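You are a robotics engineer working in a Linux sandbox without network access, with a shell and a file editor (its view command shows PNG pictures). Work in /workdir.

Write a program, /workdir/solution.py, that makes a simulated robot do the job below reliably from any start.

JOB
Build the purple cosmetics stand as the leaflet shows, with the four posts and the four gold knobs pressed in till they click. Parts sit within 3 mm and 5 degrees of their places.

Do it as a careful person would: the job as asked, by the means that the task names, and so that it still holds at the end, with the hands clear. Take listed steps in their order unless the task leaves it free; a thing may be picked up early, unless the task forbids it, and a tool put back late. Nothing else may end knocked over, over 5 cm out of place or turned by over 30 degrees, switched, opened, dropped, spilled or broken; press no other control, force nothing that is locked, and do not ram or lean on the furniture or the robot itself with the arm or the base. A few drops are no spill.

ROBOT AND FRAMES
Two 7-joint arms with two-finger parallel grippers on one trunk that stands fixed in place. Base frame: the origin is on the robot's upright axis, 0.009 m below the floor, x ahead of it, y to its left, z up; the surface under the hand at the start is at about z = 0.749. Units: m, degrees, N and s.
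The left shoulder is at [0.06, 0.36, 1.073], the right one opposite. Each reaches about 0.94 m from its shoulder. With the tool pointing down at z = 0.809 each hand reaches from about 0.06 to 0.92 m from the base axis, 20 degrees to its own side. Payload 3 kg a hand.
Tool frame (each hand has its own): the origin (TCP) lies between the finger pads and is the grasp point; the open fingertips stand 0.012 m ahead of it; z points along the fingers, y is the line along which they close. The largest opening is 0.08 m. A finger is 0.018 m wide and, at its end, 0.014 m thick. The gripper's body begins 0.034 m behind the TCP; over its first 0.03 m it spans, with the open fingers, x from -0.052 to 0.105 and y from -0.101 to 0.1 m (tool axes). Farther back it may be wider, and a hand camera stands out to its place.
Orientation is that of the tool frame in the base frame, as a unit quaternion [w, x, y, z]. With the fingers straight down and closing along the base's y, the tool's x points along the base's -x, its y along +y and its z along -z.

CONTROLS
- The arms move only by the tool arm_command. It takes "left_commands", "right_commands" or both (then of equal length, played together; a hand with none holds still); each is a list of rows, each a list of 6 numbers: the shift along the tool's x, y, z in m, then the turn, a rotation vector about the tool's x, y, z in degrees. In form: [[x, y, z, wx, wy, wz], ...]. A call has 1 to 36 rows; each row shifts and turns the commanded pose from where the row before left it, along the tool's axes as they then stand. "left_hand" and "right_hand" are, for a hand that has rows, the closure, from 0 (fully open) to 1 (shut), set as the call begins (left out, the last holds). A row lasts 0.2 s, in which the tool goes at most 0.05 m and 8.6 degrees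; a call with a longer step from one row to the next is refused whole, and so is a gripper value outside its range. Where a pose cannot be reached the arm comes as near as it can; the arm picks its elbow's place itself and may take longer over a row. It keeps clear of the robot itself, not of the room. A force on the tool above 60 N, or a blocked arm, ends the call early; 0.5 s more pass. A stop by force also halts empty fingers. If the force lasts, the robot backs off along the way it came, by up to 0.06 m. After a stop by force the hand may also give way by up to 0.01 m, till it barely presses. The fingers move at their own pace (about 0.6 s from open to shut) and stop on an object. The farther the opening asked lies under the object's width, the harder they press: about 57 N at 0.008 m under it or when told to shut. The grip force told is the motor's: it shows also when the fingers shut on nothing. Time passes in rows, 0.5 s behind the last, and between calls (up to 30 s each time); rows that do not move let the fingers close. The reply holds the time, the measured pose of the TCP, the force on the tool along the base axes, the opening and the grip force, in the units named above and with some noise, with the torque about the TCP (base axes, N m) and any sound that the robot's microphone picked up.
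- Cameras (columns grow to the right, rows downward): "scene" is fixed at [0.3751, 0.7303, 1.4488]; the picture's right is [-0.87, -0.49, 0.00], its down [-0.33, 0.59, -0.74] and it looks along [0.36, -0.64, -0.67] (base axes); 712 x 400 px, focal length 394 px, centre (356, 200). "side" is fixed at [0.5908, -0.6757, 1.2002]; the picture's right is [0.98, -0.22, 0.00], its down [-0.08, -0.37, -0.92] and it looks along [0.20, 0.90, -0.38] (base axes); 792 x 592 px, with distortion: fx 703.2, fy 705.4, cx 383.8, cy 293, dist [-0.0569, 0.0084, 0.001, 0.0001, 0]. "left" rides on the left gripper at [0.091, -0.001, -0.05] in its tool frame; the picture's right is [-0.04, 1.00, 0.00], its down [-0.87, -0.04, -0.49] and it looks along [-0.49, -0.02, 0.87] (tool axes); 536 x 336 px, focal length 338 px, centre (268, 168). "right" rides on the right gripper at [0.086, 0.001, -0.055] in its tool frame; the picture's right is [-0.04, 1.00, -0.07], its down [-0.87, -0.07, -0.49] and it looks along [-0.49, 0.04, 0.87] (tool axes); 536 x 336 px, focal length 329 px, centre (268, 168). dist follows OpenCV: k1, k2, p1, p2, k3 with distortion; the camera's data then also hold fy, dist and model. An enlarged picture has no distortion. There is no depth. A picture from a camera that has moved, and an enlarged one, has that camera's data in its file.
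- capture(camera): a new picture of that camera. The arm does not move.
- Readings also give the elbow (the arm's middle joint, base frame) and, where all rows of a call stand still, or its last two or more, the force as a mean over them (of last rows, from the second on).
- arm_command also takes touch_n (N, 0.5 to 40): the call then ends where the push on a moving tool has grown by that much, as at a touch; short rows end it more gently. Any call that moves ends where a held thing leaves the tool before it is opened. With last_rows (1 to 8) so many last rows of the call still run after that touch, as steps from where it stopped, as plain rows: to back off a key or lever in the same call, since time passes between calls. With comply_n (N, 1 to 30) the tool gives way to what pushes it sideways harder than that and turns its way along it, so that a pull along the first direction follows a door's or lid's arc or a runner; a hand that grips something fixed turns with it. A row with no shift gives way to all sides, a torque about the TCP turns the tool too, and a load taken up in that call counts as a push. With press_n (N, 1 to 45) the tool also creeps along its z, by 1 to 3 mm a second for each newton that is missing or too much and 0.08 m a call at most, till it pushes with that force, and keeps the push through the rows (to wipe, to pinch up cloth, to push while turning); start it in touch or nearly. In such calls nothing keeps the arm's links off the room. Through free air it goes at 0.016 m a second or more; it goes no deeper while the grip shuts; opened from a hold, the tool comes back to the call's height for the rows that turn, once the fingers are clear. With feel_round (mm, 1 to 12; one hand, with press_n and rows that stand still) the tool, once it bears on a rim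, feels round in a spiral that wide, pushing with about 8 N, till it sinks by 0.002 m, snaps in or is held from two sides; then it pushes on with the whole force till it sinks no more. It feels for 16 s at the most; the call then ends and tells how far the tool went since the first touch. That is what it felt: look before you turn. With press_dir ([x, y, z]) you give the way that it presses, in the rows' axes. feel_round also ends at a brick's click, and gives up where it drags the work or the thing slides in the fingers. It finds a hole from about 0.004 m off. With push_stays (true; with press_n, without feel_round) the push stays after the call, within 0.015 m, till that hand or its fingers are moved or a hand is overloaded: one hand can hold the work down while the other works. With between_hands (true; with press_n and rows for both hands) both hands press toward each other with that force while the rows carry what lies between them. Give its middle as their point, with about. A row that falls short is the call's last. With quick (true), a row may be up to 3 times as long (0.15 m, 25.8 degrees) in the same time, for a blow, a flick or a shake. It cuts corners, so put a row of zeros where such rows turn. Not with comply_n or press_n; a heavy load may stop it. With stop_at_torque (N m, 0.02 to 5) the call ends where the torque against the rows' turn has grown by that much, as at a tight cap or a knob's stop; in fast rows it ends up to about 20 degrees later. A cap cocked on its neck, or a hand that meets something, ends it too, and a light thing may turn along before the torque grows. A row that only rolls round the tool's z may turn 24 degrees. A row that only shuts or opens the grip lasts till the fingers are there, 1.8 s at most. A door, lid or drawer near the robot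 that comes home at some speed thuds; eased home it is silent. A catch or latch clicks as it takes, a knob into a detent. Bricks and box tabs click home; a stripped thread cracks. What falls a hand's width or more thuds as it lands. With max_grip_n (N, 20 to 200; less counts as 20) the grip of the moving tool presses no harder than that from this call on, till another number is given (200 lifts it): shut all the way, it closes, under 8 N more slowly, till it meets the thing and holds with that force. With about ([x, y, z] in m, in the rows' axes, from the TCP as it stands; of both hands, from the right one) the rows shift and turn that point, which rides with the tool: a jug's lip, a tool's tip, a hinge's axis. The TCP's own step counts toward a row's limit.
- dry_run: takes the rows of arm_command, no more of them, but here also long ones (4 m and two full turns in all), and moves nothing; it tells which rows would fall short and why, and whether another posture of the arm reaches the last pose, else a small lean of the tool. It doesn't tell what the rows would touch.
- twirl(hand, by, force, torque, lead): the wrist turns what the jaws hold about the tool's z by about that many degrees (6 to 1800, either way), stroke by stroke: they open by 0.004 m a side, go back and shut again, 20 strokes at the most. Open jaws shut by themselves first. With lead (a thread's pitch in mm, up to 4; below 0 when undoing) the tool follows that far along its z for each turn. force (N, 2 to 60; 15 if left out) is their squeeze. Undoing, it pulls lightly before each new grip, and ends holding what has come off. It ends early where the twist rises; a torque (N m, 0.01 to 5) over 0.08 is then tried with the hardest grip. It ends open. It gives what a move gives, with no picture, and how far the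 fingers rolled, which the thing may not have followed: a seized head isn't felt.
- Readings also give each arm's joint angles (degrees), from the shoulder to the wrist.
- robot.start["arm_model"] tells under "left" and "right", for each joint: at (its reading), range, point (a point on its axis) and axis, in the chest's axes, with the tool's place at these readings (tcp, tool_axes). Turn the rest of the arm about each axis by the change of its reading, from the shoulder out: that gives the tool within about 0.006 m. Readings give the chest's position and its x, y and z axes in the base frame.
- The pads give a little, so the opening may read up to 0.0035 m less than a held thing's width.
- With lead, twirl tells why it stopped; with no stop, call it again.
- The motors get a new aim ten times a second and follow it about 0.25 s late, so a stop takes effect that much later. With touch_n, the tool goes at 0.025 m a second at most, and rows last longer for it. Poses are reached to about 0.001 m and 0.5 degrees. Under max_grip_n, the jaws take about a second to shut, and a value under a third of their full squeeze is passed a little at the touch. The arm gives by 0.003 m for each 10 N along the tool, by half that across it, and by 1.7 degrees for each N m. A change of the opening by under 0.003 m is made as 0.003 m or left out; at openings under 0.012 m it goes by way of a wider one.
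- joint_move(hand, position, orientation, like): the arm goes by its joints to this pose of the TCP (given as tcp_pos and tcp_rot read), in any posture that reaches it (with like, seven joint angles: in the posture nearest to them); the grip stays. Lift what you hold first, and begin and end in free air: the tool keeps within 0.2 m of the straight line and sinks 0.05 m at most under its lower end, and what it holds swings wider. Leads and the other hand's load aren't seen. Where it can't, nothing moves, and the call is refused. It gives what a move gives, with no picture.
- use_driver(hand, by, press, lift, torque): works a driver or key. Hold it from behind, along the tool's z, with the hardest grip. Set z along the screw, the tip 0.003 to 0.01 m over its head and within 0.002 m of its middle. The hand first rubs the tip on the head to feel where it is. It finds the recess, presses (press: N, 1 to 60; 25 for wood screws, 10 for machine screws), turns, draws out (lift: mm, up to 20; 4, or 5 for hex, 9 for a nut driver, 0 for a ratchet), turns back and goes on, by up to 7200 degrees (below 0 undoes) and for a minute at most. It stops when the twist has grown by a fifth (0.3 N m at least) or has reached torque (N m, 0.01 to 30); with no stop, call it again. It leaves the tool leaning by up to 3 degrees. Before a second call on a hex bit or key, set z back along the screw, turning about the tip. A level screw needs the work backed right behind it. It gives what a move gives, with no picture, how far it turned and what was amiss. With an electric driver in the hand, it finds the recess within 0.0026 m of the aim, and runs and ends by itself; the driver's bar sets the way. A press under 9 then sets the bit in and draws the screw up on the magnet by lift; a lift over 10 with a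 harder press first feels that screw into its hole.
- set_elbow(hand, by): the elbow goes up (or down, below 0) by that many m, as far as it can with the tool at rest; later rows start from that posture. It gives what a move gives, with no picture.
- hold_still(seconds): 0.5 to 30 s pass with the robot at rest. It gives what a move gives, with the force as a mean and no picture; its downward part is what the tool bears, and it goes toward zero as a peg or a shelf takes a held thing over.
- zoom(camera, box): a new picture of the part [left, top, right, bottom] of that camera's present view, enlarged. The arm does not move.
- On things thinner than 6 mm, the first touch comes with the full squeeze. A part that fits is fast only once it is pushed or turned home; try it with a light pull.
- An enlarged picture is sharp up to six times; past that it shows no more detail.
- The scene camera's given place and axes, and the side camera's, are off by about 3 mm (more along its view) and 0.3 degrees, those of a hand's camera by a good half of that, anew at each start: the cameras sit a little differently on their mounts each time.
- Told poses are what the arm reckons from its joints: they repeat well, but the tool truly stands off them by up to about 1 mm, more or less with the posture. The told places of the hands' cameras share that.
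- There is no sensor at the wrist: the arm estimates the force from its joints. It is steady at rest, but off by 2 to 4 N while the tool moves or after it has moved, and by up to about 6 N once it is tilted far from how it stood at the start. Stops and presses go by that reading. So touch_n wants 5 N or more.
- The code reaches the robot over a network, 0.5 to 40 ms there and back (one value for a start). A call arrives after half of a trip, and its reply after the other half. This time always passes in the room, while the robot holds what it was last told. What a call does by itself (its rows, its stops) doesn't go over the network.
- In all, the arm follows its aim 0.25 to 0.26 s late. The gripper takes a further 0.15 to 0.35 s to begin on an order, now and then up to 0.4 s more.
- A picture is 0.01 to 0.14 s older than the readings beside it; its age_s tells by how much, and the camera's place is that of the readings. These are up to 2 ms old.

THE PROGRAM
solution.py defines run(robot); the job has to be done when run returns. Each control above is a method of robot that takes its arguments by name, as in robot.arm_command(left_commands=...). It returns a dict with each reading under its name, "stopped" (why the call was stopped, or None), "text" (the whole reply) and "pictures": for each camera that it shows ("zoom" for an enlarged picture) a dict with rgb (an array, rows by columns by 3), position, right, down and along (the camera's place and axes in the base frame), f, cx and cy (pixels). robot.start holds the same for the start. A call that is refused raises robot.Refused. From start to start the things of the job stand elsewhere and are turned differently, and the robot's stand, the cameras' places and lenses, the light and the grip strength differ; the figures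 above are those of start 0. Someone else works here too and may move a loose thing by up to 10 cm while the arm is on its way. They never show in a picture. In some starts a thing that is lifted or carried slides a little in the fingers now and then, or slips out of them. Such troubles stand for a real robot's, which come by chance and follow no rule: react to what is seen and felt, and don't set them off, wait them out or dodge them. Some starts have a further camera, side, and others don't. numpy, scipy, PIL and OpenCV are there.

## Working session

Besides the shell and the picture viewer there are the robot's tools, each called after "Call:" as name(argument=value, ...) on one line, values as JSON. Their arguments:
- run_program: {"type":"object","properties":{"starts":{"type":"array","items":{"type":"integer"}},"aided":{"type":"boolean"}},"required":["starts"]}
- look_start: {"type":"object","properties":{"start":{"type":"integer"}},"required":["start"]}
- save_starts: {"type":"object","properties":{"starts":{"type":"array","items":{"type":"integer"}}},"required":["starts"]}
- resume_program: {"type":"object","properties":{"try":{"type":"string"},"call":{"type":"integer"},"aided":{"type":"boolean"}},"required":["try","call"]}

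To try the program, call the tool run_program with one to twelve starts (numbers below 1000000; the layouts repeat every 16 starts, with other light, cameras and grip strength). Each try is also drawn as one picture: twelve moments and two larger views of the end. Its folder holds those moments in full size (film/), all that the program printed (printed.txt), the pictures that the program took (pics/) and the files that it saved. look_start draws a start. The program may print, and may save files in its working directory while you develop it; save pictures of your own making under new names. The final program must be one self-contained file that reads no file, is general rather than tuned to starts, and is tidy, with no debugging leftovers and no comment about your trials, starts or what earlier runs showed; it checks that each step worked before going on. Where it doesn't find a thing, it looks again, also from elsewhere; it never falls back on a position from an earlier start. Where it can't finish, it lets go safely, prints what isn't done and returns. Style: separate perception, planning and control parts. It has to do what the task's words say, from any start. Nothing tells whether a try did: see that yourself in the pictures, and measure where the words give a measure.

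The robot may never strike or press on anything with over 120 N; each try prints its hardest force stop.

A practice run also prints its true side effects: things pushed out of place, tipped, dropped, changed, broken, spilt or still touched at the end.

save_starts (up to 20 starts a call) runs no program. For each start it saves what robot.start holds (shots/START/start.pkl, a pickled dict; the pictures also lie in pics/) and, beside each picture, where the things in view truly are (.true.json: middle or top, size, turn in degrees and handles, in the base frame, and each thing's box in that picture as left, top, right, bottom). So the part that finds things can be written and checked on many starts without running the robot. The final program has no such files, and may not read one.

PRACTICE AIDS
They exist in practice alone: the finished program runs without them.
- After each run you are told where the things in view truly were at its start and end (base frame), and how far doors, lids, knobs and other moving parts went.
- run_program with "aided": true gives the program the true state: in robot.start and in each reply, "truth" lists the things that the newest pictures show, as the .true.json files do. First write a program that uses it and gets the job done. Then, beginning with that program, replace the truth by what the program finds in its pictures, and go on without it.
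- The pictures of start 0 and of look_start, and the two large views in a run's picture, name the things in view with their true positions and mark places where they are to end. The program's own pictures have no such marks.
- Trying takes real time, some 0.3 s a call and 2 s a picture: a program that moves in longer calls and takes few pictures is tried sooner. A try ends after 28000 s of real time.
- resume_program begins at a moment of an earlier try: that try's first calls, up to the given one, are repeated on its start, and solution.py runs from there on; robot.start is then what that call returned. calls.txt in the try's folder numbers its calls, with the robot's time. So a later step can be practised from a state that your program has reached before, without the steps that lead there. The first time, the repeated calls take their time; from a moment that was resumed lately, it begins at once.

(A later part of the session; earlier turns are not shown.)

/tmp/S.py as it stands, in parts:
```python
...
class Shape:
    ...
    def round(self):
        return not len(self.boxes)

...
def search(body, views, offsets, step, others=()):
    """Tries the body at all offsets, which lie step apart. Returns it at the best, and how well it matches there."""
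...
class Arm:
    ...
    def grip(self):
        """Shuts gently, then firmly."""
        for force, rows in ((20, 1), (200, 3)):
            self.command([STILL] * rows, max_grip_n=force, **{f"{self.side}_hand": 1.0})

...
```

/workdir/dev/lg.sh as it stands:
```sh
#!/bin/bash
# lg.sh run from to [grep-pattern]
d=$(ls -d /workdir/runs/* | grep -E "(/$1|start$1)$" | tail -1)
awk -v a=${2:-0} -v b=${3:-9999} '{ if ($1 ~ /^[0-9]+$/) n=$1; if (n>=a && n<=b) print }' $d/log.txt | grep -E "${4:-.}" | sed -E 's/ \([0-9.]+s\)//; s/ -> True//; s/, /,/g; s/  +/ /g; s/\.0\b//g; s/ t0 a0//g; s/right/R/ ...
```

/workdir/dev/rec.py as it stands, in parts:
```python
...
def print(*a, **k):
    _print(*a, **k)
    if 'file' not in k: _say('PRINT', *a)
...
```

Call:
run_program(starts=[8005,8012,8014])

```text
start 8005: the program ran to its end; ended at 2572 s after 1049 calls; force stops 0; side effects: none; picture: runs/052_start8005/film.png
truly, at the start (base frame, m): bottom shelf middle [0.748, -0.117, 0.776], turned 83.0 degrees; top shelf middle [0.789, 0.087, 0.776], turned -179.0 degrees; stand post middle [0.752, -0.263, 0.836], turned 80.0 degrees; stand post middle [0.809, -0.285, 0.836], turned -77.0 degrees; stand post middle [0.739, -0.357, 0.836], turned 9.0 degrees; stand post middle [0.824, -0.366, 0.836], turned -34.0 degrees; post knob middle [0.661, -0.268, 0.772], turned 49.0 degrees; post knob middle [0.784, -0.372, 0.772], turned 135.0 degrees; post knob middle [0.703, -0.291, 0.772], turned -45.0 degrees; post knob middle [0.595, -0.3, 0.772], turned -165.0 degrees; stand board middle [0.769, -0.099, 0.759], turned -96.0 degrees
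truly, at the end (base frame, m): bottom shelf middle [0.81, -0.078, 0.776], turned 92.0 degrees; top shelf middle [0.809, -0.077, 0.902], turned -88.0 degrees; stand post middle [0.748, 0.017, 0.853], turned 141.0 degrees; stand post middle [0.872, -0.172, 0.853], turned -66.0 degrees; stand post middle [0.756, -0.177, 0.853], turned 37.0 degrees; stand post middle [0.863, 0.022, 0.853], turned -38.0 degrees; post knob middle [0.863, 0.022, 0.932], turned -21.0 degrees; post knob middle [0.756, -0.177, 0.932], turned -163.0 degrees; post knob middle [0.748, 0.017, 0.932], turned -48.0 degrees; post knob middle [0.872, -0.172, 0.932], turned 6.0 degrees
TEST DROP [-76.  38.  45.] 241
TEST DROP [76. 38. 45.] 277
TEST DROP [-18.  38.  45.] 312
The stand is built.

start 8012: the program ran to its end; ended at 1778 s after 777 calls; force stops 0; side effects: none; picture: runs/052_start8012/film.png
truly, at the start (base frame, m): bottom shelf middle [0.681, -0.156, 0.779], turned -106.0 degrees; top shelf middle [0.749, 0.047, 0.779], turned -4.0 degrees; stand post middle [0.715, -0.365, 0.839], turned -140.0 degrees; stand post middle [0.796, -0.348, 0.839], turned -83.0 degrees; stand post middle [0.706, -0.409, 0.839], turned 83.0 degrees; stand post middle [0.8, -0.4, 0.839], turned 36.0 degrees; post knob middle [0.563, -0.269, 0.775], turned 41.0 degrees; post knob middle [0.843, -0.446, 0.775], turned -111.0 degrees; post knob middle [0.619, -0.375, 0.775], turned -65.0 degrees; post knob middle [0.528, -0.473, 0.761], turned 133.0 degrees; stand board middle [0.733, -0.175, 0.762], turned -97.0 degrees; stand leaflet middle [0.997, -0.206, 0.881], turned -97.0 degrees
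truly, at the end (base frame, m): bottom shelf middle [0.626, -0.011, 0.779], turned -106.0 degrees; top shelf middle [0.626, -0.011, 0.905], turned 74.0 degrees; stand post middle [0.654, -0.12, 0.855], turned -135.0 degrees; stand post middle [0.708, 0.065, 0.855], turned -80.0 degrees; stand post middle [0.598, 0.097, 0.855], turned 119.0 degrees; stand post middle [0.544, -0.088, 0.855], turned 47.0 degrees; post knob middle [0.544, -0.088, 0.933], turned -158.0 degrees; post knob middle [0.598, 0.097, 0.933], turned -53.0 degrees; post knob middle [0.708, 0.065, 0.933], turned -119.0 degrees; post knob middle [0.671, -0.008, 0.903], turned -154.0 degrees; perfume box middle [0.671, -0.746, 0.768], turned -144.0 degrees; hair oil box middle [0.754, -0.8, 0.765], turned -86.0 degrees; serum box middle [0.816, -0.784, 0.763], turned -76.0 degrees; soap box middle [0.654, -0.859, 0.762], turned -107.0 degrees; night cream box middle [0.756, -0.903, 0.768], turned -138.0 degrees
TEST DROP [ 18. -38.  45.] 243
TEST DROP [-18. -38.  45.] 288
TEST DROP [-76. -38.  45.] 369
Setback: no hand can take a knob as it lies.
Setback: no hand can take a knob as it lies.
Setback: no hand can take a knob as it lies.
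Setback: no hand can take a knob as it lies.
Setback: no hand can take a knob as it lies.
Setback: no hand can take a knob as it lies.
Setback: no hand can take a knob as it lies.
Setback: no hand can take a knob as it lies.

start 8014: the program ran to its end; ended at 3404 s after 1114 calls; force stops 0; side effects: none; picture: runs/052_start8014/film.png
truly, at the start (base frame, m): bottom shelf middle [0.685, -0.033, 0.776], turned -175.0 degrees; top shelf middle [0.654, 0.169, 0.776], turned -48.0 degrees; stand post middle [0.753, -0.262, 0.834], turned 21.0 degrees; stand post middle [0.827, -0.224, 0.834], turned 131.0 degrees; stand post middle [0.729, -0.329, 0.834], turned 76.0 degrees; stand post middle [0.795, -0.308, 0.834], turned 20.0 degrees; post knob middle [0.71, -0.399, 0.758], turned -174.0 degrees; post knob middle [0.664, -0.392, 0.758], turned 34.0 degrees; post knob middle [0.574, -0.316, 0.772], turned -111.0 degrees; post knob middle [0.607, -0.21, 0.772], turned 108.0 degrees; stand board middle [0.763, -0.081, 0.759], turned -96.0 degrees
truly, at the end (base frame, m): bottom shelf middle [0.749, -0.068, 0.776], turned 109.0 degrees; top shelf middle [0.749, -0.068, 0.898], turned -71.0 degrees; stand post middle [0.726, -0.175, 0.85], turned 23.0 degrees; stand post middle [0.832, -0.139, 0.85], turned 136.0 degrees; stand post middle [0.665, 0.002, 0.85], turned 105.0 degrees; stand post middle [0.771, 0.039, 0.85], turned 37.0 degrees; post knob middle [0.665, 0.002, 0.926], turned -148.0 degrees; post knob middle [0.746, -0.055, 0.897], turned -164.0 degrees; post knob middle [0.726, -0.175, 0.926], turned -71.0 degrees; post knob middle [0.771, 0.039, 0.926], turned -22.0 degrees; stand board middle [0.763, -0.08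, 0.759], turned -96.0 degrees; stand leaflet middle [1.026, -0.11, 0.878], turned -96.0 degrees
TEST DROP [-18. -38.  45.] 276
TEST DROP [-18. -38.  45.] 313
Setback: the right hand met something on its way down.
TEST DROP [-18.  38.  45.] 398
Setback: a knob is not to be found.
Setback: a knob is not to be found.
Setback: the right hand met something on its way down.
Setback: the right hand met something on its way down.
Setback: a knob is not to be found.
Setback: a knob is not to be found.
Setback: a knob is not to be found.
```

```bash
cd /workdir; W=200 dev/lg.sh 052_start8012 369 720 'find_stand|PRINT|plan_drag|TEST|likely|fetch|stopped' | head -60
```

```text
 369 798.9 PRINT TEST DROP [-76. -38. 45.] 369
 380 823.4 #88 find_stand -> Scene(bottom shelf@[685,-154.5,780] t0 a73.8 seated[0,1,2,3,4] home[0,1,2,3,4]
 380 823.4 #91 likely_knobs -> [620,-376,776] [844,-447,776] [692,-242,905] [730,-152,904] [673,-661,767]
 386 842.4 fetch Transfer(c0.34 R knob@[619.8,-375.5,775.9] hold[0,0,16] pitch15 op39 grasp P[619.8,-375.5,779.6] l15 y120 goal [767,-78,921] seat 8)
 433 917.6 fetch Transfer(c0.30 R knob@[844.1,-446.4,775.9] hold[0,0,16] pitch15 op39 grasp P[844.1,-446.4,779.6] l15 y30 goal [656,-44,921] seat 5)
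 480 996.5 #122 plan_drag knob@[691.6,-241.9,905] t0.2 a118.4 -> Drag(R op0 P[691.6,-236.3,931.2] l15 y90 by [-16,37,0])
 508 1058 #124 find_stand -> Scene(bottom shelf@[671.7,-120.6,780] t0 a73.4 seated[0,1,2,3,4,5,8] home[0,1,2,3,4,5,8]
 508 1058 #127 likely_knobs -> [677,-207,905] [716,-118,904]
 523 1105.8 #137 plan_drag knob@[676.6,-205.6,905.4] t0 a119.5 -> Drag(R op0 P[672.6,-209.6,931.6] l15 y45 by [-16,37,0])
 551 1173.4 #139 find_stand -> Scene(bottom shelf@[656.5,-84.3,780] t0 a73.3 seated[0,1,2,3,4,5,8] home[0,1,2,3,4,5,8]
 551 1173.4 #142 likely_knobs -> [661,-170,905] [702,-80,905] [874,77,756]
 566 1222.3 #152 plan_drag knob@[660.3,-169.7,905.4] t0.2 a113.9 -> Drag(R op0 P[661.3,-165.8,929.7] l0 y75 by [-16,37,0])
 591 1281.9 #154 find_stand -> Scene(bottom shelf@[641.7,-48.4,780] t0 a73.1 seated[0,1,2,3,4,5,8] home[0,1,2,3,4,5,8]
 591 1281.9 #157 likely_knobs -> [646,-133,905] [687,-42,905] [774,20,785] [710,-130,783] [751,56,772]
 598 1306.7 #166 plan_drag knob@[645.3,-132.8,905.5] t0.3 a122.1 -> Drag(R op0 P[645.2,-132.7,929.8] l0 y135 by [-16,37,0])
 623 1367.9 #168 find_stand -> Scene(bottom shelf@[626,-12.1,780] t0 a73 seated[0,1,2,3,4,5,8] home[0,1,2,3,4,5,8]
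 623 1367.9 #171 likely_knobs -> [629,-97,905] [670,-7,904] [431,-101,782] [749,68,766]
 635 1406.1 #181 plan_drag knob@[628.6,-96.5,905.2] t0.2 a173.7 -> Drag(L op0 P[630,-91.1,931.4] l15 y-105 by [-16,37,0])
 648 1437.4 . arm_command L [0.6305,-0.0916,0.9316] F [-0.1,0.8,0.2] w 0 35.9 {'stopped': 'stopped in row 3 (L hand): the force on the tool changed by as much'}
 661 1467.7 #183 find_stand -> Scene(bottom shelf@[625.6,-12.8,780] t0 a73 seated[0,1,2,3,4,5,8] home[0,1,2,3,4,5,8]
 661 1467.7 #186 likely_knobs -> [614,-62,905] [671,-10,904] [546,27,889] [1036,-425,762]
 673 1505 fetch Transfer(c0.30 L knob@[614.4,-61.5,905.2] t0.2 a-166.3 hold[0,0,16] pitch0 op39 grasp P[614.3,-61.5,909] l0.2 y-83.8 goal [543,-88,921] seat 6)
 709 1563.8 #204 plan_drag knob@[671,-8.6,904.4] t89.5 a-64.4 -> None
 709 1563.8 PRINT Setback: no hand can take a knob as it lies.
 719 1591.6 #205 find_stand -> Scene(bottom shelf@[626.6,-12.3,780] t0 a73.7 seated[0,1,2,3,4,5,6,8] home[0,1,2,3,4,5,6,8]
 719 1591.6 #208 likely_knobs -> [672,-9,904] [821,73,762]
 719 1591.6 #212 plan_drag knob@[671,-8.6,904.4] t89.5 a-64.4 -> None
 719 1591.6 PRINT Setback: no hand can take a knob as it lies.
```

```bash
cd /workdir; W=200 dev/lg.sh 052_start8014 313 1120 'find_stand|PRINT|plan_drag|TEST|fit_closely|fetch|stopped' | head -90
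```

```text
 313 641.9 PRINT TEST DROP [-18. -38. 45.] 313
 325 668.5 #83 find_stand -> Scene(bottom shelf@[717.5,-90.9,775.8] t0 a-65.9 seated[0,1,2,3,4] home[0,1,2,3,4]
 329 708.5 #87 fit_closely knob@[687.4,-72.1,903] t0 a-56 board@[763,-80.2,752.9] t0 a-96.3 -> Fit(q0.72 n[256,233] knob@[689.1,-74.6,897.8] t151.1 a-45.4)
 333 716.3 #88 find_stand -> Scene(bottom shelf@[716.9,-91,775.8] t0 a-66.1 seated[0,1,2,3,4] home[0,1,2,3,4]
 337 727.3 #92 find_stand -> Scene(bottom shelf@[717.1,-91,775.8] t0 a-66 seated[0,1,2,3,4] home[0,1,2,3,4]
 342 746.7 #96 find_stand -> Scene(bottom shelf@[717.2,-91.1,775.8] t0 a-66 seated[0,1,2,3,4] home[0,1,2,3,4]
 342 746.7 fetch Transfer(c8.60 R knob@[689.1,-74.6,897.8] t151.1 a-45.4 hold[-6,0,3] pitch120 op29 grasp P[690.2,-74.6,908.5] l31.5 y-41.1 goal [664,150,771] seat None)
 352 802.5 . arm_command R [0.69,-0.0735,0.916] F [-1.5,-0.5,0.6] w 0.0286 0.1 {'stopped': 'stopped in row 15 (R hand): the force on the tool changed by as mu'}
 352 802.5 PRINT Setback: the R hand met something on its way down.
 364 833.6 #105 find_stand -> Scene(bottom shelf@[717.6,-91.1,775.8] t0 a-65.9 seated[0,1,2,3,4] home[0,1,2,3,4]
 368 843.6 #109 find_stand -> Scene(bottom shelf@[717.6,-90.9,775.8] t0 a-65.9 seated[0,1,2,3,4] home[0,1,2,3,4]
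 373 859.8 #113 find_stand -> Scene(bottom shelf@[717.5,-91.1,775.8] t0 a-65.9 seated[0,1,2,3,4] home[0,1,2,3,4]
 377 896.8 #117 fit_closely knob@[572.9,-593.7,769.5] t0 a65.9 board@[763,-80.2,752.9] t0 a-96.3 -> Fit(q0.40 n[250,218] knob@[559.9,-595,767.7] t90.8 a150.9)
 380 906.2 #118 fit_closely knob@[572.9,-593.7,769.5] t0 a65.9 board@[763,-80.2,752.9] t0 a-96.3 -> Fit(q0.33 n[217,213,232,162] knob@[566.3,-586.6,778.1] t1.4 a-86.1)
 385 925 #119 find_stand -> Scene(bottom shelf@[717.4,-91,775.8] t0 a-66 seated[0,1,2,3,4] home[0,1,2,3,4]
 385 925 fetch Transfer(c0.25 R knob@[663.7,-392.2,757.9] hold[0,0,16] pitch15 op38 grasp P[663.7,-392.2,761.9] l15 y30 goal [629,-28,913] seat 7)
 398 957.9 PRINT TEST DROP [-18. 38. 45.] 398
 409 982.1 #125 find_stand -> Scene(bottom shelf@[717.3,-91.2,775.8] t0 a-66 seated[0,1,2,3,4] home[0,1,2,3,4]
 414 996.9 #129 find_stand -> Scene(bottom shelf@[717.2,-91.2,775.8] t0 a-66 seated[0,1,2,3,4] home[0,1,2,3,4]
 418 1036.1 #133 find_stand -> Scene(bottom shelf@[717.2,-91,775.8] t0 a-66 seated[0,1,2,3,4] home[0,1,2,3,4]
 422 1078.4 #137 find_stand -> Scene(bottom shelf@[717.4,-90.9,775.8] t0 a-66 seated[0,1,2,3,4] home[0,1,2,3,4]
 422 1078.4 fetch Transfer(c0.27 R knob@[710.6,-398.2,757.9] hold[0,0,16] pitch0 op38 grasp P[710.6,-398.2,761.9] l0 y45 goal [629,-28,913] seat 7)
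 456 1155.6 PRINT Setback: a knob is not to be found.
 468 1187.1 #149 find_stand -> Scene(bottom shelf@[717.8,-90.8,775.8] t0 a-66.1 seated[0,1,2,3,4,7] home[0,1,2,3,4,7]
 472 1204.7 #153 fit_closely knob@[581,434.3,779.2] t0 a25.4 board@[763,-80.1,752.9] t0 a-96.3 -> Fit(q0.43 n[222,276] knob@[582.4,431.2,785.2] t82.8 a-6.3)
 476 1218.1 #154 fit_closely knob@[581,434.3,779.2] t0 a25.4 board@[763,-80.1,752.9] t0 a-96.3 -> Fit(q0.32 n[317,277,198,238] knob@[596.4,426.5,795.3] t87.9 a-7.4)
 480 1232.5 #155 fit_closely knob@[708.2,-80.2,904.9] t0 a-89.9 board@[763,-80.1,752.9] t0 a-96.3 -> Fit(q0.75 n[240,267] knob@[712.5,-78.9,898.2] t151.3 a26.3)
 485 1249.9 #156 find_stand -> Scene(bottom shelf@[717.8,-90.8,775.8] t0 a-66.1 seated[0,1,2,3,4,7] home[0,1,2,3,4,7]
 489 1288.6 #160 fit_closely knob@[578.4,-578.1,760.4] t0 a-25.1 board@[763,-80.1,752.9] t0 a-96.3 -> Fit(q0.37 n[245,241] knob@[584.3,-589.7,758.8] t112.5 a173.7)
 494 1309.1 #161 fit_closely knob@[578.4,-578.1,760.4] t0 a-25.1 board@[763,-80.1,752.9] t0 a-96.3 -> Fit(q0.27 n[179,243,190,252] knob@[586.4,-575.1,758.9] t103.4 a-97.6)
 498 1322.4 #162 find_stand -> Scene(bottom shelf@[717.8,-90.7,775.8] t0 a-66.1 seated[0,1,2,3,4,7] home[0,1,2,3,4,7]
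 503 1339.8 #166 fit_closely knob@[565.8,-581.8,778.3] t0 a-59.7 board@[763.1,-80.3,752.9] t0 a-96.3 -> Fit(q0.36 n[249,249] knob@[560.6,-585.3,780.1] t119.5 a87)
 507 1352.9 #167 fit_closely knob@[565.8,-581.8,778.3] t0 a-59.7 board@[763.1,-80.3,752.9] t0 a-96.3 -> Fit(q0.29 n[184,245,190,193] knob@[581.2,-585.1,784.8] t113.8 a-96.4)
 512 1374.1 #168 fit_closely knob@[573.8,435.7,757.9] board@[763.1,-80.3,752.9] t0 a-96.3 -> Fit(q0.43 n[275,169] knob@[558,426.2,743.5] t90 a149.1)
 516 1389.9 #169 fit_closely knob@[573.8,435.7,757.9] board@[763.1,-80.3,752.9] t0 a-96.3 -> Fit(q0.19 n[278,214,171,213] knob@[561,437.3,773.2] t179.8 a5.3)
 520 1408.9 #170 find_stand -> Scene(bottom shelf@[717.7,-90.5,775.8] t0 a-66.1 seated[0,1,2,3,4,7] home[0,1,2,3,4,7]
 520 1408.9 PRINT Setback: a knob is not to be found.
 529 1433.5 #174 find_stand -> Scene(bottom shelf@[718,-90.6,775.8] t0 a-66.1 seated[0,1,2,3,4,7] home[0,1,2,3,4,7]
 533 1445.5 #178 fit_closely knob@[709.5,-81.4,904.2] t0 a-98 board@[763.2,-80.3,752.9] t0 a-96.3 -> Fit(q0.68 n[231,270] knob@[712.7,-79.3,897] t153.9 a24.1)
 537 1456 #179 fit_closely knob@[686.5,-70,897.8] t0 a148.6 board@[763.2,-80.3,752.9] t0 a-96.3 -> Fit(q0.70 n[244,240] knob@[687.3,-73.8,898.1] t150.8 a-47)
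 541 1465.6 #180 fit_closely knob@[770.4,-202.1,754] t0 a-65.5 board@[763.2,-80.3,752.9] t0 a-96.3 -> Fit(q0.72 n[15,61] knob@[749.7,-229.9,748.7] t147.6 a104.4)
 545 1478.2 #181 find_stand -> Scene(bottom shelf@[717.9,-90.8,775.8] t0 a-66.2 seated[0,1,2,3,4,7] home[0,1,2,3,4,7]
 551 1497 #185 fit_closely knob@[709.5,-81.3,904.6] t0 a-69.2 board@[763.2,-80.2,752.9] t0 a-96.3 -> Fit(q0.76 n[236,268] knob@[712.7,-79,897.6] t151.3 a26.2)
 556 1511.3 #186 fit_closely knob@[812.2,-58.3,757.2] t0 a-155.1 board@[763.2,-80.2,752.9] t0 a-96.3 -> Fit(q0.27 n[206,84] knob@[804.2,-54,769.1] t114.2 a175)
 561 1528.2 #187 find_stand -> Scene(bottom shelf@[717.8,-90.9,775.8] t0 a-66.2 seated[0,1,2,3,4,7] home[0,1,2,3,4,7]
 565 1542.9 #191 fit_closely knob@[668.9,-88.6,904.9] t0 a105.4 board@[763,-80.2,752.9] t0 a-96.3 -> Fit(q0.83 n[179,190] knob@[665.1,-80,898] t0.2 a-155.3)
 569 1557.2 #192 find_stand -> Scene(bottom shelf@[717.9,-90.9,775.8] t0 a-66.2 seated[0,1,2,3,4,7] home[0,1,2,3,4,7]
 569 1557.2 fetch Transfer(c9.06 R knob@[687.3,-73.8,898.1] t150.8 a-47 hold[-8.5,0,3] pitch120 op29 grasp P[690.8,-74.4,909.9] l32.4 y-38.2 goal [666,150,771] seat None)
 579 1613.5 . arm_command R [0.6905,-0.0735,0.9142] F [-0.5,0.3,5.1] w 0.0284 0 {'stopped': 'stopped in row 17 (R hand): the force on the tool changed by as mu'}
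 579 1613.5 PRINT Setback: the R hand met something on its way down.
 591 1644.9 #201 find_stand -> Scene(bottom shelf@[717.7,-90.9,775.8] t0 a-66.1 seated[0,1,2,3,4,7] home[0,1,2,3,4,7]
 596 1662.9 #205 fit_closely knob@[574.6,415.9,751.9] t0 a-0.5 board@[762.9,-80.2,752.9] t0 a-96.3 -> Fit(q0.44 n[273,170] knob@[559,415.6,739.2] t89.9 a150.2)
 600 1677.2 #206 fit_closely knob@[574.6,415.9,751.9] t0 a-0.5 board@[762.9,-80.2,752.9] t0 a-96.3 -> Fit(q0.33 n[277,185,154,161] knob@[573.9,402.2,745.3] t90 a-28.3)
 605 1696.6 #207 find_stand -> Scene(bottom shelf@[717.9,-90.8,775.8] t0 a-66.1 seated[0,1,2,3,4,7] home[0,1,2,3,4,7]
 609 1736.2 #211 fit_closely knob@[577.6,-574,767.6] t0 a88.6 board@[763,-80.2,752.9] t0 a-96.3 -> Fit(q0.41 n[193,282] knob@[565.5,-586.3,758.3] t88.2 a177.1)
 615 1758.9 #212 fit_closely knob@[577.6,-574,767.6] t0 a88.6 board@[763,-80.2,752.9] t0 a-96.3 -> Fit(q0.30 n[192,285,155,237] knob@[564.9,-586.1,759.9] t88.6 a177.2)
 619 1771.8 #213 find_stand -> Scene(bottom shelf@[717.8,-90.7,775.8] t0 a-66 seated[0,1,2,3,4,7] home[0,1,2,3,4,7]
 623 1787.1 #217 find_stand -> Scene(bottom shelf@[717.7,-90.6,775.8] t0 a-66 seated[0,1,2,3,4,7] home[0,1,2,3,4,7]
 628 1804.8 #221 fit_closely knob@[689.8,-90,895.6] t0 a-106.5 board@[763,-80.2,752.9] t0 a-96.3 -> Fit(q0.66 n[298,259] knob@[687.4,-74.1,897.6] t150.7 a-47.1)
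 628 1804.8 fetch Transfer(c9.56 R knob@[687.4,-74.1,897.6] t150.7 a-47.1 hold[6,0,7] pitch150 op29 grasp P[689.3,-76.1,904.8] l0.7 y132.9 goal [664,150,771] seat None)
 636 1846.5 . arm_command R [0.6892,-0.075,0.9229] F [-2.7,-0.9,0.2] w 0.0293 0 {'stopped': 'stopped in row 12 (R hand): the force on the tool changed by as mu'}
 636 1846.5 PRINT Setback: the R hand met something on its way down.
 646 1872 #227 find_stand -> Scene(bottom shelf@[717.6,-90.8,775.8] t0 a-66.2 seated[0,1,2,3,4,7] home[0,1,2,3,4,7]
 651 1892 #231 fit_closely knob@[576.7,454.4,757.9] board@[762.8,-79.7,752.9] t0 a-96.3 -> Fit(q0.40 n[198,213] knob@[582.3,458.6,757.4] t82.3 a-6.2)
 655 1905.3 #232 fit_closely knob@[576.7,454.4,757.9] board@[762.8,-79.7,752.9] t0 a-96.3 -> Fit(q0.29 n[196,211,148,168] knob@[582,450.5,747.6] t82.4 a-6.2)
 660 1924.1 #233 find_stand -> Scene(bottom shelf@[717.6,-90.8,775.8] t0 a-66.1 seated[0,1,2,3,4,7] home[0,1,2,3,4,7]
 665 1972.5 #237 fit_closely knob@[600.3,454.2,764.8] t0 a-127.5 board@[762.9,-80,752.9] t0 a-96.3 -> Fit(q0.44 n[225,284] knob@[597.8,464.3,778] t90.4 a-95.9)
 670 1990.3 #238 fit_closely knob@[600.3,454.2,764.8] t0 a-127.5 board@[762.9,-80,752.9] t0 a-96.3 -> Fit(q0.35 n[226,286,207,217] knob@[597.5,465.4,779.9] t90.3 a-96.3)
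 674 2005.5 #239 find_stand -> Scene(bottom shelf@[717.7,-90.7,775.8] t0 a-66.1 seated[0,1,2,3,4,7] home[0,1,2,3,4,7]
 678 2046.7 #243 find_stand -> Scene(bottom shelf@[717.6,-90.7,775.8] t0 a-66.1 seated[0,1,2,3,4,7] home[0,1,2,3,4,7]
 683 2067.6 #247 fit_closely knob@[666.2,-80.6,897.5] t0 a67.3 board@[763,-80.2,752.9] t0 a-96.3 -> Fit(q0.82 n[207,181] knob@[665.4,-80.3,898] t0.2 a-161.1)
 683 2067.6 #251 plan_drag knob@[665.4,-80.3,898] t0.2 a-161.1 -> Drag(R op0 P[665.4,-80.3,921.9] l0 y75 by [31,25,0])
 708 2133.5 #253 find_stand -> Scene(bottom shelf@[749.2,-68.3,775.8] t0 a-70.8 seated[0,1,2,3,4,7] home[0,1,2,3,4,7]
 712 2147.5 #257 fit_closely knob@[719.8,-45.3,898.3] t0 a111.8 board@[762.9,-80.1,752.9] t0 a-96.3 -> Fit(q0.79 n[259,234] knob@[720.8,-48.1,897.8] t150.6 a-50.4)
 717 2162.3 #258 find_stand -> Scene(bottom shelf@[749.2,-68.4,775.8] t0 a-70.9 seated[0,1,2,3,4,7] home[0,1,2,3,4,7]
 721 2202.9 #262 fit_closely knob@[662.3,470.5,782.5] t0 a54.4 board@[763,-80.1,752.9] t0 a-96.3 -> Fit(q0.14 n[199,279] knob@[652.1,464.8,781.9] t92.8 a171.1)
 725 2215 #263 find_stand -> Scene(bottom shelf@[749.1,-68.3,775.8] t0 a-71 seated[0,1,2,3,4,7] home[0,1,2,3,4,7]
 730 2258.4 #267 find_stand -> Scene(bottom shelf@[749.2,-68,775.8] t0 a-70.9 seated[0,1,2,3,4,7] home[0,1,2,3,4,7]
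 730 2258.4 PRINT Setback: a knob is not to be found.
 739 2308.7 #271 find_stand -> Scene(bottom shelf@[749.3,-68,775.8] t0 a-70.7 seated[0,1,2,3,4,7] home[0,1,2,3,4,7]
 743 2321.9 #275 fit_closely knob@[742.7,-56.9,904.2] t0 a-59.7 board@[763.1,-80.3,752.9] t0 a-96.3 -> Fit(q0.73 n[221,185] knob@[745.8,-55.8,898.1] t151.5 a21.6)
 746 2331 #276 fit_closely knob@[697.9,-52.5,899.4] t0 a86 board@[763.1,-80.3,752.9] t0 a-96.3 -> Fit(q0.79 n[181,175] knob@[698,-53.5,897.9] t0.3 a149.3)
 749 2340 #277 fit_closely knob@[718.1,-45.2,899.2] t0 a78.1 board@[763.1,-80.3,752.9] t0 a-96.3 -> Fit(q0.76 n[235,278] knob@[720.8,-48.3,897.8] t150.6 a-50.5)
 753 2353.4 #278 fit_closely knob@[980.9,-429.3,757.9] board@[763.1,-80.3,752.9] t0 a-96.3 -> Fit(q0.20 n[219,164] knob@[968.1,-430.6,763] t51 a141)
 757 2367.6 #279 fit_closely knob@[863.5,-37.1,755.1] t0 a-8.6 board@[763.1,-80.3,752.9] t0 a-96.3 -> Fit(q0.45 n[27,104] knob@[887.5,-56.6,733.3] t144.4 a173.5)
 761 2377.9 #280 fit_closely knob@[863.5,-37.1,755.1] t0 a-8.6 board@[763.1,-80.3,752.9] t0 a-96.3 -> Fit(q0.17 n[128,60,191,152] knob@[864.6,-50.2,746.5] t118.5 a165.8)
 765 2390.5 #281 find_stand -> Scene(bottom shelf@[749.2,-68,775.8] t0 a-70.7 seated[0,1,2,3,4,7] home[0,1,2,3,4,7]
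 770 2409.6 #285 fit_closely knob@[632.5,-580.6,755.1] t0 a-168.1 board@[763.2,-80.4,752.9] t0 a-96.3 -> Fit(q0.44 n[244,238] knob@[636.9,-581.7,739] t90.1 a-113.7)
 775 2427.1 #286 fit_closely knob@[632.5,-580.6,755.1] t0 a-168.1 board@[763.2,-80.4,752.9] t0 a-96.3 -> Fit(q0.34 n[246,252,214,156] knob@[623.3,-574.9,757.6] t90.1 a-113.7)
 778 2437.6 #287 find_stand -> Scene(bottom shelf@[749.2,-68.1,775.8] t0 a-70.8 seated[0,1,2,3,4,7] home[0,1,2,3,4,7]
```

```bash
cd /workdir; python - <<'E'
import glob,re,os
n=0
for d in sorted(glob.glob('runs/0*')):
    p=d+'/log.txt'
    if not os.path.exists(p): continue
    L=open(p).read().split('\n')
    if any('TEST DROP' in l for l in L): continue
    if not any('building_sites' in l for l in L): continue
    n+=1
    last=None
    for i,l in enumerate(L):
        if ' fetch Transfer' in l: last=l; 
        if "w 0.0" in l and 'arm_command' in l and 'stopped' not in l: grip=l
        if 'held thing left' in l:
            m=re.search(r'Transfer\(c[\d.]+ (\w+) ([\w ]+)@\[([^\]]*)\].*goal \[([^\]]*)\] seat (\w+)',last)
            pos=re.search(r'\[([^\]]*)\]',l).group(1)
            print(d[5:],m.group(2),'from',m.group(3),'goal',m.group(4),m.group(5),'at',[round(float(x)*1000) for x in pos.split(',')],'dt %.1f'%(float(l.split()[1])-float(grip.split()[1])))
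print(n)
E
```

```text
022_start1 post from 830.0, -108.3, 840.5 goal 816.0, -64.0, 781.0 1 at [830, -108, 959] dt 2.1
022_start1 knob from 783.7, -286.8, 771.5 goal 816.0, -64.0, 923.0 6 at [800, -170, 933] dt 4.7
022_start1 knob from 826.2, -287.3, 761.8 goal 664.0, -173.0, 776.0 None at [672, -187, 1008] dt 10.7
022_start1 knob from 670.4, -181.1, 777.1 goal 618.0, 216.0, 776.0 None at [611, -141, 843] dt 10.1
023_start1 top shelf from 736.7, 257.2, 780.7 goal 727.0, 2.0, 890.0 4 at [736, 258, 832] dt 2.0
026_start4 post from 743.5, -131.0, 831.3 goal 662.0, -52.0, 777.0 3 at [744, -131, 935] dt 1.5
026_start4 post from 831.8, -69.3, 831.3 goal 702.0, 151.0, 777.0 1 at [806, 20, 947] dt 10.9
026_start6 post from 831.5, -249.2, 824.6 goal 725.0, 87.0, 765.0 3 at [534, 475, 1117] dt 6.8Traceback (most recent call last):
  File "<stdin>", line 16, in <module>
AttributeError: 'NoneType' object has no attribute 'group'
```

```bash
cd /workdir; sed -n 150,323p src/c_find.py
```

```text
    """The height of the board or the table under the points."""
    return np.where(inset(board, points) > 0, top_of(board), origin(board.pose)[2])


def on_open_ground(scene, points):
    """Whether a part may be at these places: around the board, but not under or behind the leaflet."""
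    along, _, before = np.moveaxis(scene.leaflet.local(points * (1, 1, 0) + top_of(scene.board) * Z), -1, 0)
    return (inset(scene.board, points) > -0.25) & ((before > 0.004) | (np.abs(along) > LEAFLET.boxes[0, 0, 1]))


def standing_posts(views, scene):
    """The posts that stand upright on the board or the table, clearest first."""
    board, others = scene.board, scene.bodies()
    images = [spots(view, "white", 0.06, board.centre) for view in views]
    feet = PLAN + ground(board, PLAN)[..., None] * Z
    score = np.mean([votes(views, images, feet + z * Z) for z in np.arange(0.015, 0.14, 0.015)], 0)
    fits = []
    for cell in peaks(score * on_open_ground(scene, feet), 16, 0.012, 0.2):
        post, _ = search(Body(POST, shift(feet[cell]), board.scale), views, square(0.009, 0.003), 0.003, others)
        fits.append(refine(post, views, freedom(height=0.5 * MM, tilt=0.5 * DEG), 0.003, others))
    return [squared(fit.body, board) for fit in distinct(apart_from(fits, others), 0.016, 0.43)]


def fallen_posts(views, scene):
    """What may be posts that lie or lean, likeliest first: straight runs of white in the space over the table."""
    board, others = scene.board, scene.bodies()
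    images = [spots(view, "white", 0.06, board.centre) for view in views]
    near = PLAN[on_open_ground(scene, PLAN)]
    space = (near[:, None] + np.arange(0.008, 0.08, 0.005)[:, None] * Z + origin(board.pose) * Z).reshape(-1, 3)
    score = votes(views, images, space)
    cloud = space[np.argsort(-score)[:min(4000, np.sum(score > 0.4))]]
    for body in others:
        cloud = cloud[body.distance(cloud) > (0.006 if body.shape is POST else 0)]
    length, fits, random = 2 * POST.middle[2] * board.scale, [], np.random.default_rng(0)
    while len(cloud) > 10 and len(fits) < 10:
        a, b = random.choice(cloud, (2, 20000))
        apt = (norm(b - a) > 0.04) & (norm(b - a) < length)
        if not apt.any():
            break
        axes = unit(b - a)[apt]
        centres = (a + b)[apt] / 2 + axes * random.uniform(-0.02, 0.02, (apt.sum(), 1))
        runs = centres[:, None] + axes[:, None] * np.linspace(-length / 2, length / 2, 15)[:, None]
        rests = np.abs(runs[..., 2].min(1) - top_of(board) - 0.003) < 0.016
        best = np.argmax(votes(views, images, runs).mean(1) + 0.1 * rests)
        for axis in (axes[best], -axes[best]):
            guess = Body(POST, shift(centres[best] - axis * length / 2) @ turn(swing(Z, axis)), board.scale)
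            offsets = grid(span(0.004, 0.004), span(0.004, 0.004), span(0.036, 0.003)) @ guess.pose[:3, :3].T
            fits.append(refine(search(guess, views, offsets, 0.004, others)[0], views, freedom(), 0.006, others))
        cloud = cloud[segment_distance(runs[best, :1], runs[best, -1:], cloud)[0] > 0.018]
    fits = [fit for fit in apart_from(fits, others) if has_colour(fit.body, views, others)]
    return [squared(fit.body, board) for fit in distinct(fits, 0.016, 0.38)]


def likely_knobs(views, scene):
    """What may be loose knobs, on the table or in a shelf, likeliest first. How they lie is only a guess from afar."""
    board, others = scene.board, scene.bodies()
    images, fits = [spots(view, "gold", 0.04, board.centre) for view in views], []
    raised = [body for body in others if body.shape is TOP and body.centre[2] > top_of(board) + 0.05]
    floors = [(top_of(board), on_open_ground(scene, PLAN)),
              *[(origin(shelf.pose)[2] + 0.008, norm((PLAN - shelf.centre)[..., :2]) < 0.1) for shelf in raised]]
    for level, area in floors:
        points = PLAN + (level + 0.007) * Z
        score = cv2.GaussianBlur(votes(views, images, points), (0, 0), 1.2) * area
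        for cell in peaks(score, 16, 0.012, 0.15):
            guess = Body(KNOB, shift(points[cell] - KNOB.middle), board.scale)
            body, _ = search(guess, views, cube(0.012, 0.003), 0.003, others)
            fits.append(refine(body, views, freedom(tilt=0.5 * DEG), 0.003, others))
    return [squared(fit.body, board) for fit in distinct(apart_from(fits, others), 0.016, 0.25)]


def apart_from(fits, others):
    return [fit for fit in fits if all(body.distance(fit.body.centre) > 0.002 for body in others)]


def same_part(guess, known):
    """The one of the known parts that is at the place of the guess, or None."""
    alike = (part for part in known if part.shape is guess.shape)
    return next((part for part in alike if norm(part.centre - guess.centre) < 0.008), None)


def squared(part, board):
    """A round part with its y axis level; if it nearly stands on the board or the table, then exactly so."""
    foot = origin(part.pose)
    floor = ground(board, foot + square(0.005, 0.005))
    gap = min(foot[2] - floor, key=abs)
    if part.tilt < (8 if part.shape is KNOB else 2) * DEG and abs(gap) < 0.0025:
        return replace(part, pose=shift(foot - gap * Z))
    return replace(part, pose=shift(foot) @ turn(Z, bearing(part.axis)) @ turn(Y, part.tilt))


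def rests(part, board, others):
    """Whether a part bears on something, and neither floats nor sinks in."""
    points = part.at(part.shape.surface(2.5 * MM))
    gap = min(np.min(points[:, 2] - ground(board, points)), *[body.distance(points).min() for body in others])
    return abs(gap) < 0.003


def track(body, views, others, free, reach=0.012):
    """Fits a body again that may have been pushed a little along the table."""
    pushed, _ = search(body, views, square(reach, 0.002), 0.002, others)
    return max((refine(guess, views, free, 0.003, others) for guess in (body, pushed)), key=lambda fit: fit.quality)


def fit_in_hand(part, tool, views, others, doubt):
    """Fits a held part, which may have slid or turned between the pads. doubt: that of the views' cameras."""
    slides = grid(span(0.014, 0.002), [0], span(0.026 if part.shape is POST else 0.014, 0.002)) @ tool[:3, :3].T
    if part.shape is POST:
        slides = apply(turn(swing(-tool[:3, 2], part.axis)), slides) - 0.012 * part.axis
    free = freedom(tilt=(1.5 if part.shape is KNOB else 5) * DEG)

    def best_fit(guesses):
        return max((refine(body, views, free, 0.003, others, doubt) for body in guesses), key=lambda fit: fit.quality)

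    sunk = [part.moved(shift(-depth * Z)) for depth in np.arange(0, 0.013, 0.003)]
    slid = best_fit([*sunk, search(part, views, slides, 0.002, others)[0]])
    if slid.quality > 0.6:
        return slid
    turns = span(36 * DEG, (6 if part.shape is KNOB else 2) * DEG)
    guesses = [part.moved(about(origin(tool), turn(tool[:3, 1], angle))) for angle in turns]
    turned = best_fit(best_match(guesses, views, slides, 0.002, others, count=3))
    return turned if turned.quality > slid.quality + (0.15 if part.shape is KNOB else 0.05) else slid


def knob_guesses(knob, views, others):
    """The likeliest ways in which a knob stands or lies at about this place."""
    images = [cv2.GaussianBlur(spots(view, "gold", 0.04, knob.centre), (0, 0), 0.006 / view.pixel_size(knob.centre))
              for view in views]
    places = knob.centre + cube(0.02, 0.002)
    vacant = np.all([body.distance(places) > 0.004 for body in others], 0)
    golden = places[np.argmax(votes(views, images, places) * vacant)]
    outlined = search(knob, views, cube(0.009, 0.003), 0.003)[0].centre
    attitudes = [(0, 0), (180, 0), *product((50, 90, 116, 151), range(0, 360, 24))]
    guesses = [replace(knob, pose=shift(centre) @ turn(Z, yaw * DEG) @ turn(Y, tilt * DEG) @ shift(-KNOB.middle))
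               for tilt, yaw in attitudes for centre in (golden, outlined)]
    return [match for group, count in ((guesses[:2], 2), (guesses[2:4], 1), (guesses[4:], 8))
            for match in best_match(group, views, cube(0.006, 0.002), 0.002, others, count)]


def post_guesses(post, views, others):
    """A lying post at about this place, either way round."""
    post, _ = search(post, views, cube(0.009, 0.003), 0.003, others)
    return [search(body, views, span(0.02, 0.002)[:, None] * post.axis, 0.002, others)[0]
            for body in turned_about_centre(post, np.outer([0, np.pi], post.pose[:3, 1]))]


def fit_closely(part, views, board, others):
    """Fits a loose post or knob in close views, whichever way round it lies."""
    def merit(fit):
        strayed = ramp(norm(fit.body.centre - part.centre), 0.014, 0.022) if part.shape is KNOB else 0
        return fit.quality + 0.15 * rests(fit.body, board, others) - 0.1 * strayed

    guesses = (knob_guesses if part.shape is KNOB else post_guesses)(part, views, others)
    return max((refine(body, views, freedom(), 0.003, others) for body in guesses), key=merit)


def seen_in_depth(points, views, others):
    """Whether two of the views show a good share of the points from well apart."""
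    rays = [unit(view.eye - points.mean(0)) for view in views if view.shows(points, others).mean() > 0.25]
    return any(norm(a - b) > 0.45 for a, b in product(rays, rays))


def has_colour(body, views, others):
    inner, colour = body.centre + 0.6 * (body.skin - body.centre), body.shape.colour
    values = [sample(view.likeness(colour), view.project(inner[view.shows(inner, others)])) for view in views]
    return np.median(np.concatenate(values + [[0]])) > 0.3


def levelled(shelf, board):
    """A shelf that nearly lies flat on the board, exactly so."""
    if shelf.tilt > 1.5 * DEG or abs(origin(shelf.pose)[2] - top_of(board)) > 0.004:
        return shelf
    return replace(shelf, pose=shift([*origin(shelf.pose)[:2], top_of(board)]) @ turn(Z, bearing(shelf.pose[:3, 0])))
```

```bash
cd /workdir; cat > dev/slips.py <<'E'
import glob,re,os,sys
n=0
for d in sorted(glob.glob('/workdir/runs/0*')):
    p=d+'/log.txt'
    if not os.path.exists(p) or int(d.split('/')[-1][:3])<int(sys.argv[1]): continue
    L=open(p).read().split('\n')
    if any('TEST DROP' in l for l in L): continue
    if not any('building_sites' in l for l in L): continue
    n+=1
    last=None
    for i,l in enumerate(L):
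        if ' fetch Transfer' in l: last=l; 
        if "w 0.0" in l and 'arm_command' in l and 'stopped' not in l: grip=l
        if 'held thing left' in l and 'arm_command' in l:
            m=re.search(r'Transfer\(c[\d.]+ (\w+) ([\w ]+)@\[([^\]]*)\].*goal \[([^\]]*)\] seat (\w+)',last)
            pos=re.search(r'\[([^\]]*)\]',l).group(1)
            f=lambda s:[round(float(x)) for x in s.split(',')]
            print(d[14:],m.group(2),f(m.group(3)),'>',f(m.group(4)),m.group(5),'at',[round(float(x)*1000) for x in pos.split(',')],'dt %.1f'%(float(l.split()[1])-float(grip.split()[1])))
print(n)
E
python dev/slips.py 27 | sed 's/, /,/g'
```

```text
027_start13 top shelf [737,166,772] > [744,-99,880] 4 at [715,227,822] dt 1.4
027_start15 post [670,-308,825] > [692,-174,769] 2 at [669,-308,931] dt 1.5
027_start9 knob [585,-249,771] > [774,-34,919] 7 at [649,-175,961] dt 10.5
030_start128 post [842,-50,833] > [708,182,777] 3 at [843,-50,948] dt 1.7
030_start128 post [842,-51,833] > [708,183,777] 3 at [844,-52,944] dt 1.7
030_start128 knob [898,-189,760] > [700,184,910] 8 at [736,114,958] dt 11.8
034_start193 post [861,-192,841] > [830,51,782] 2 at [861,-192,958] dt 1.8
034_start289 top shelf [737,258,780] > [728,4,889] 4 at [736,258,831] dt 1.5
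035_start1602 post [732,-276,820] > [683,13,765] 3 at [731,-276,936] dt 1.9
035_start1602 top shelf [758,195,765] > [762,-48,865] 4 at [757,195,814] dt 1.5
035_start1607 post [726,-458,830] > [600,-262,772] 0 at [727,-457,941] dt 1.6
036_start1601 knob [699,-200,778] > [817,-64,924] 6 at [708,-183,860] dt 3.8
036_start1601 knob [916,-324,763] > [679,-120,777] None at [882,-300,801] dt 3.8
036_start1610 post [788,-187,820] > [569,-45,764] 0 at [659,-103,948] dt 4.6
036_start1610 knob [908,-262,747] > [771,20,897] 7 at [901,-261,866] dt 10.3
036_start1615 knob [608,-436,752] > [692,-174,905] 7 at [688,-185,962] dt 13.2
037_start3207 post [724,-457,828] > [814,-258,770] 2 at [725,-458,944] dt 1.7
037_start3207 top shelf [790,-33,770] > [705,-258,876] 4 at [766,-97,910] dt 4.0
037_start3208 bottom shelf [766,58,767] > [696,28,751] None at [767,56,819] dt 1.6
037_start3209 bottom shelf [622,-103,776] > [672,-83,759] None at [672,-84,805] dt 14.2
037_start3209 knob [587,-250,772] > [778,-30,919] 7 at [764,-46,976] dt 12.1
037_start3210 knob [907,-262,747] > [768,9,897] 7 at [850,-161,950] dt 8.9
044_start4806 post [831,-249,824] > [726,87,765] 3 at [789,-180,947] dt 12.6
044_start4807 post [667,-453,829] > [653,-167,771] 3 at [661,-353,956] dt 10.7
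044_start4811 post [762,-278,818] > [645,32,762] 2 at [710,-210,940] dt 4.3
044_start4811 post [859,-196,818] > [644,34,762] 2 at [859,-140,936] dt 4.8
044_start4811 post [796,-201,756] > [646,34,762] 2 at [782,-249,829] dt 1.8
044_start4811 top shelf [754,210,762] > [707,-50,865] 4 at [753,208,864] dt 9.7
044_start4813 post [835,-305,832] > [799,-194,772] 1 at [836,-304,949] dt 1.6
044_start4813 knob [624,-383,754] > [799,-195,914] 6 at [763,-232,962] dt 11.2
045_start6407 post [666,-453,829] > [653,-165,771] 3 at [667,-452,936] dt 1.5
045_start6409 top shelf [661,209,776] > [672,-82,886] 4 at [662,210,827] dt 1.4
051_start8002 top shelf [757,196,765] > [760,-49,865] 4 at [757,195,817] dt 1.6
051_start8013 knob [623,-382,752] > [797,-194,912] 6 at [744,-252,903] dt 10.5
051_start8015 post [771,-308,826] > [584,-147,770] 1 at [772,-308,942] dt 1.7
80
```

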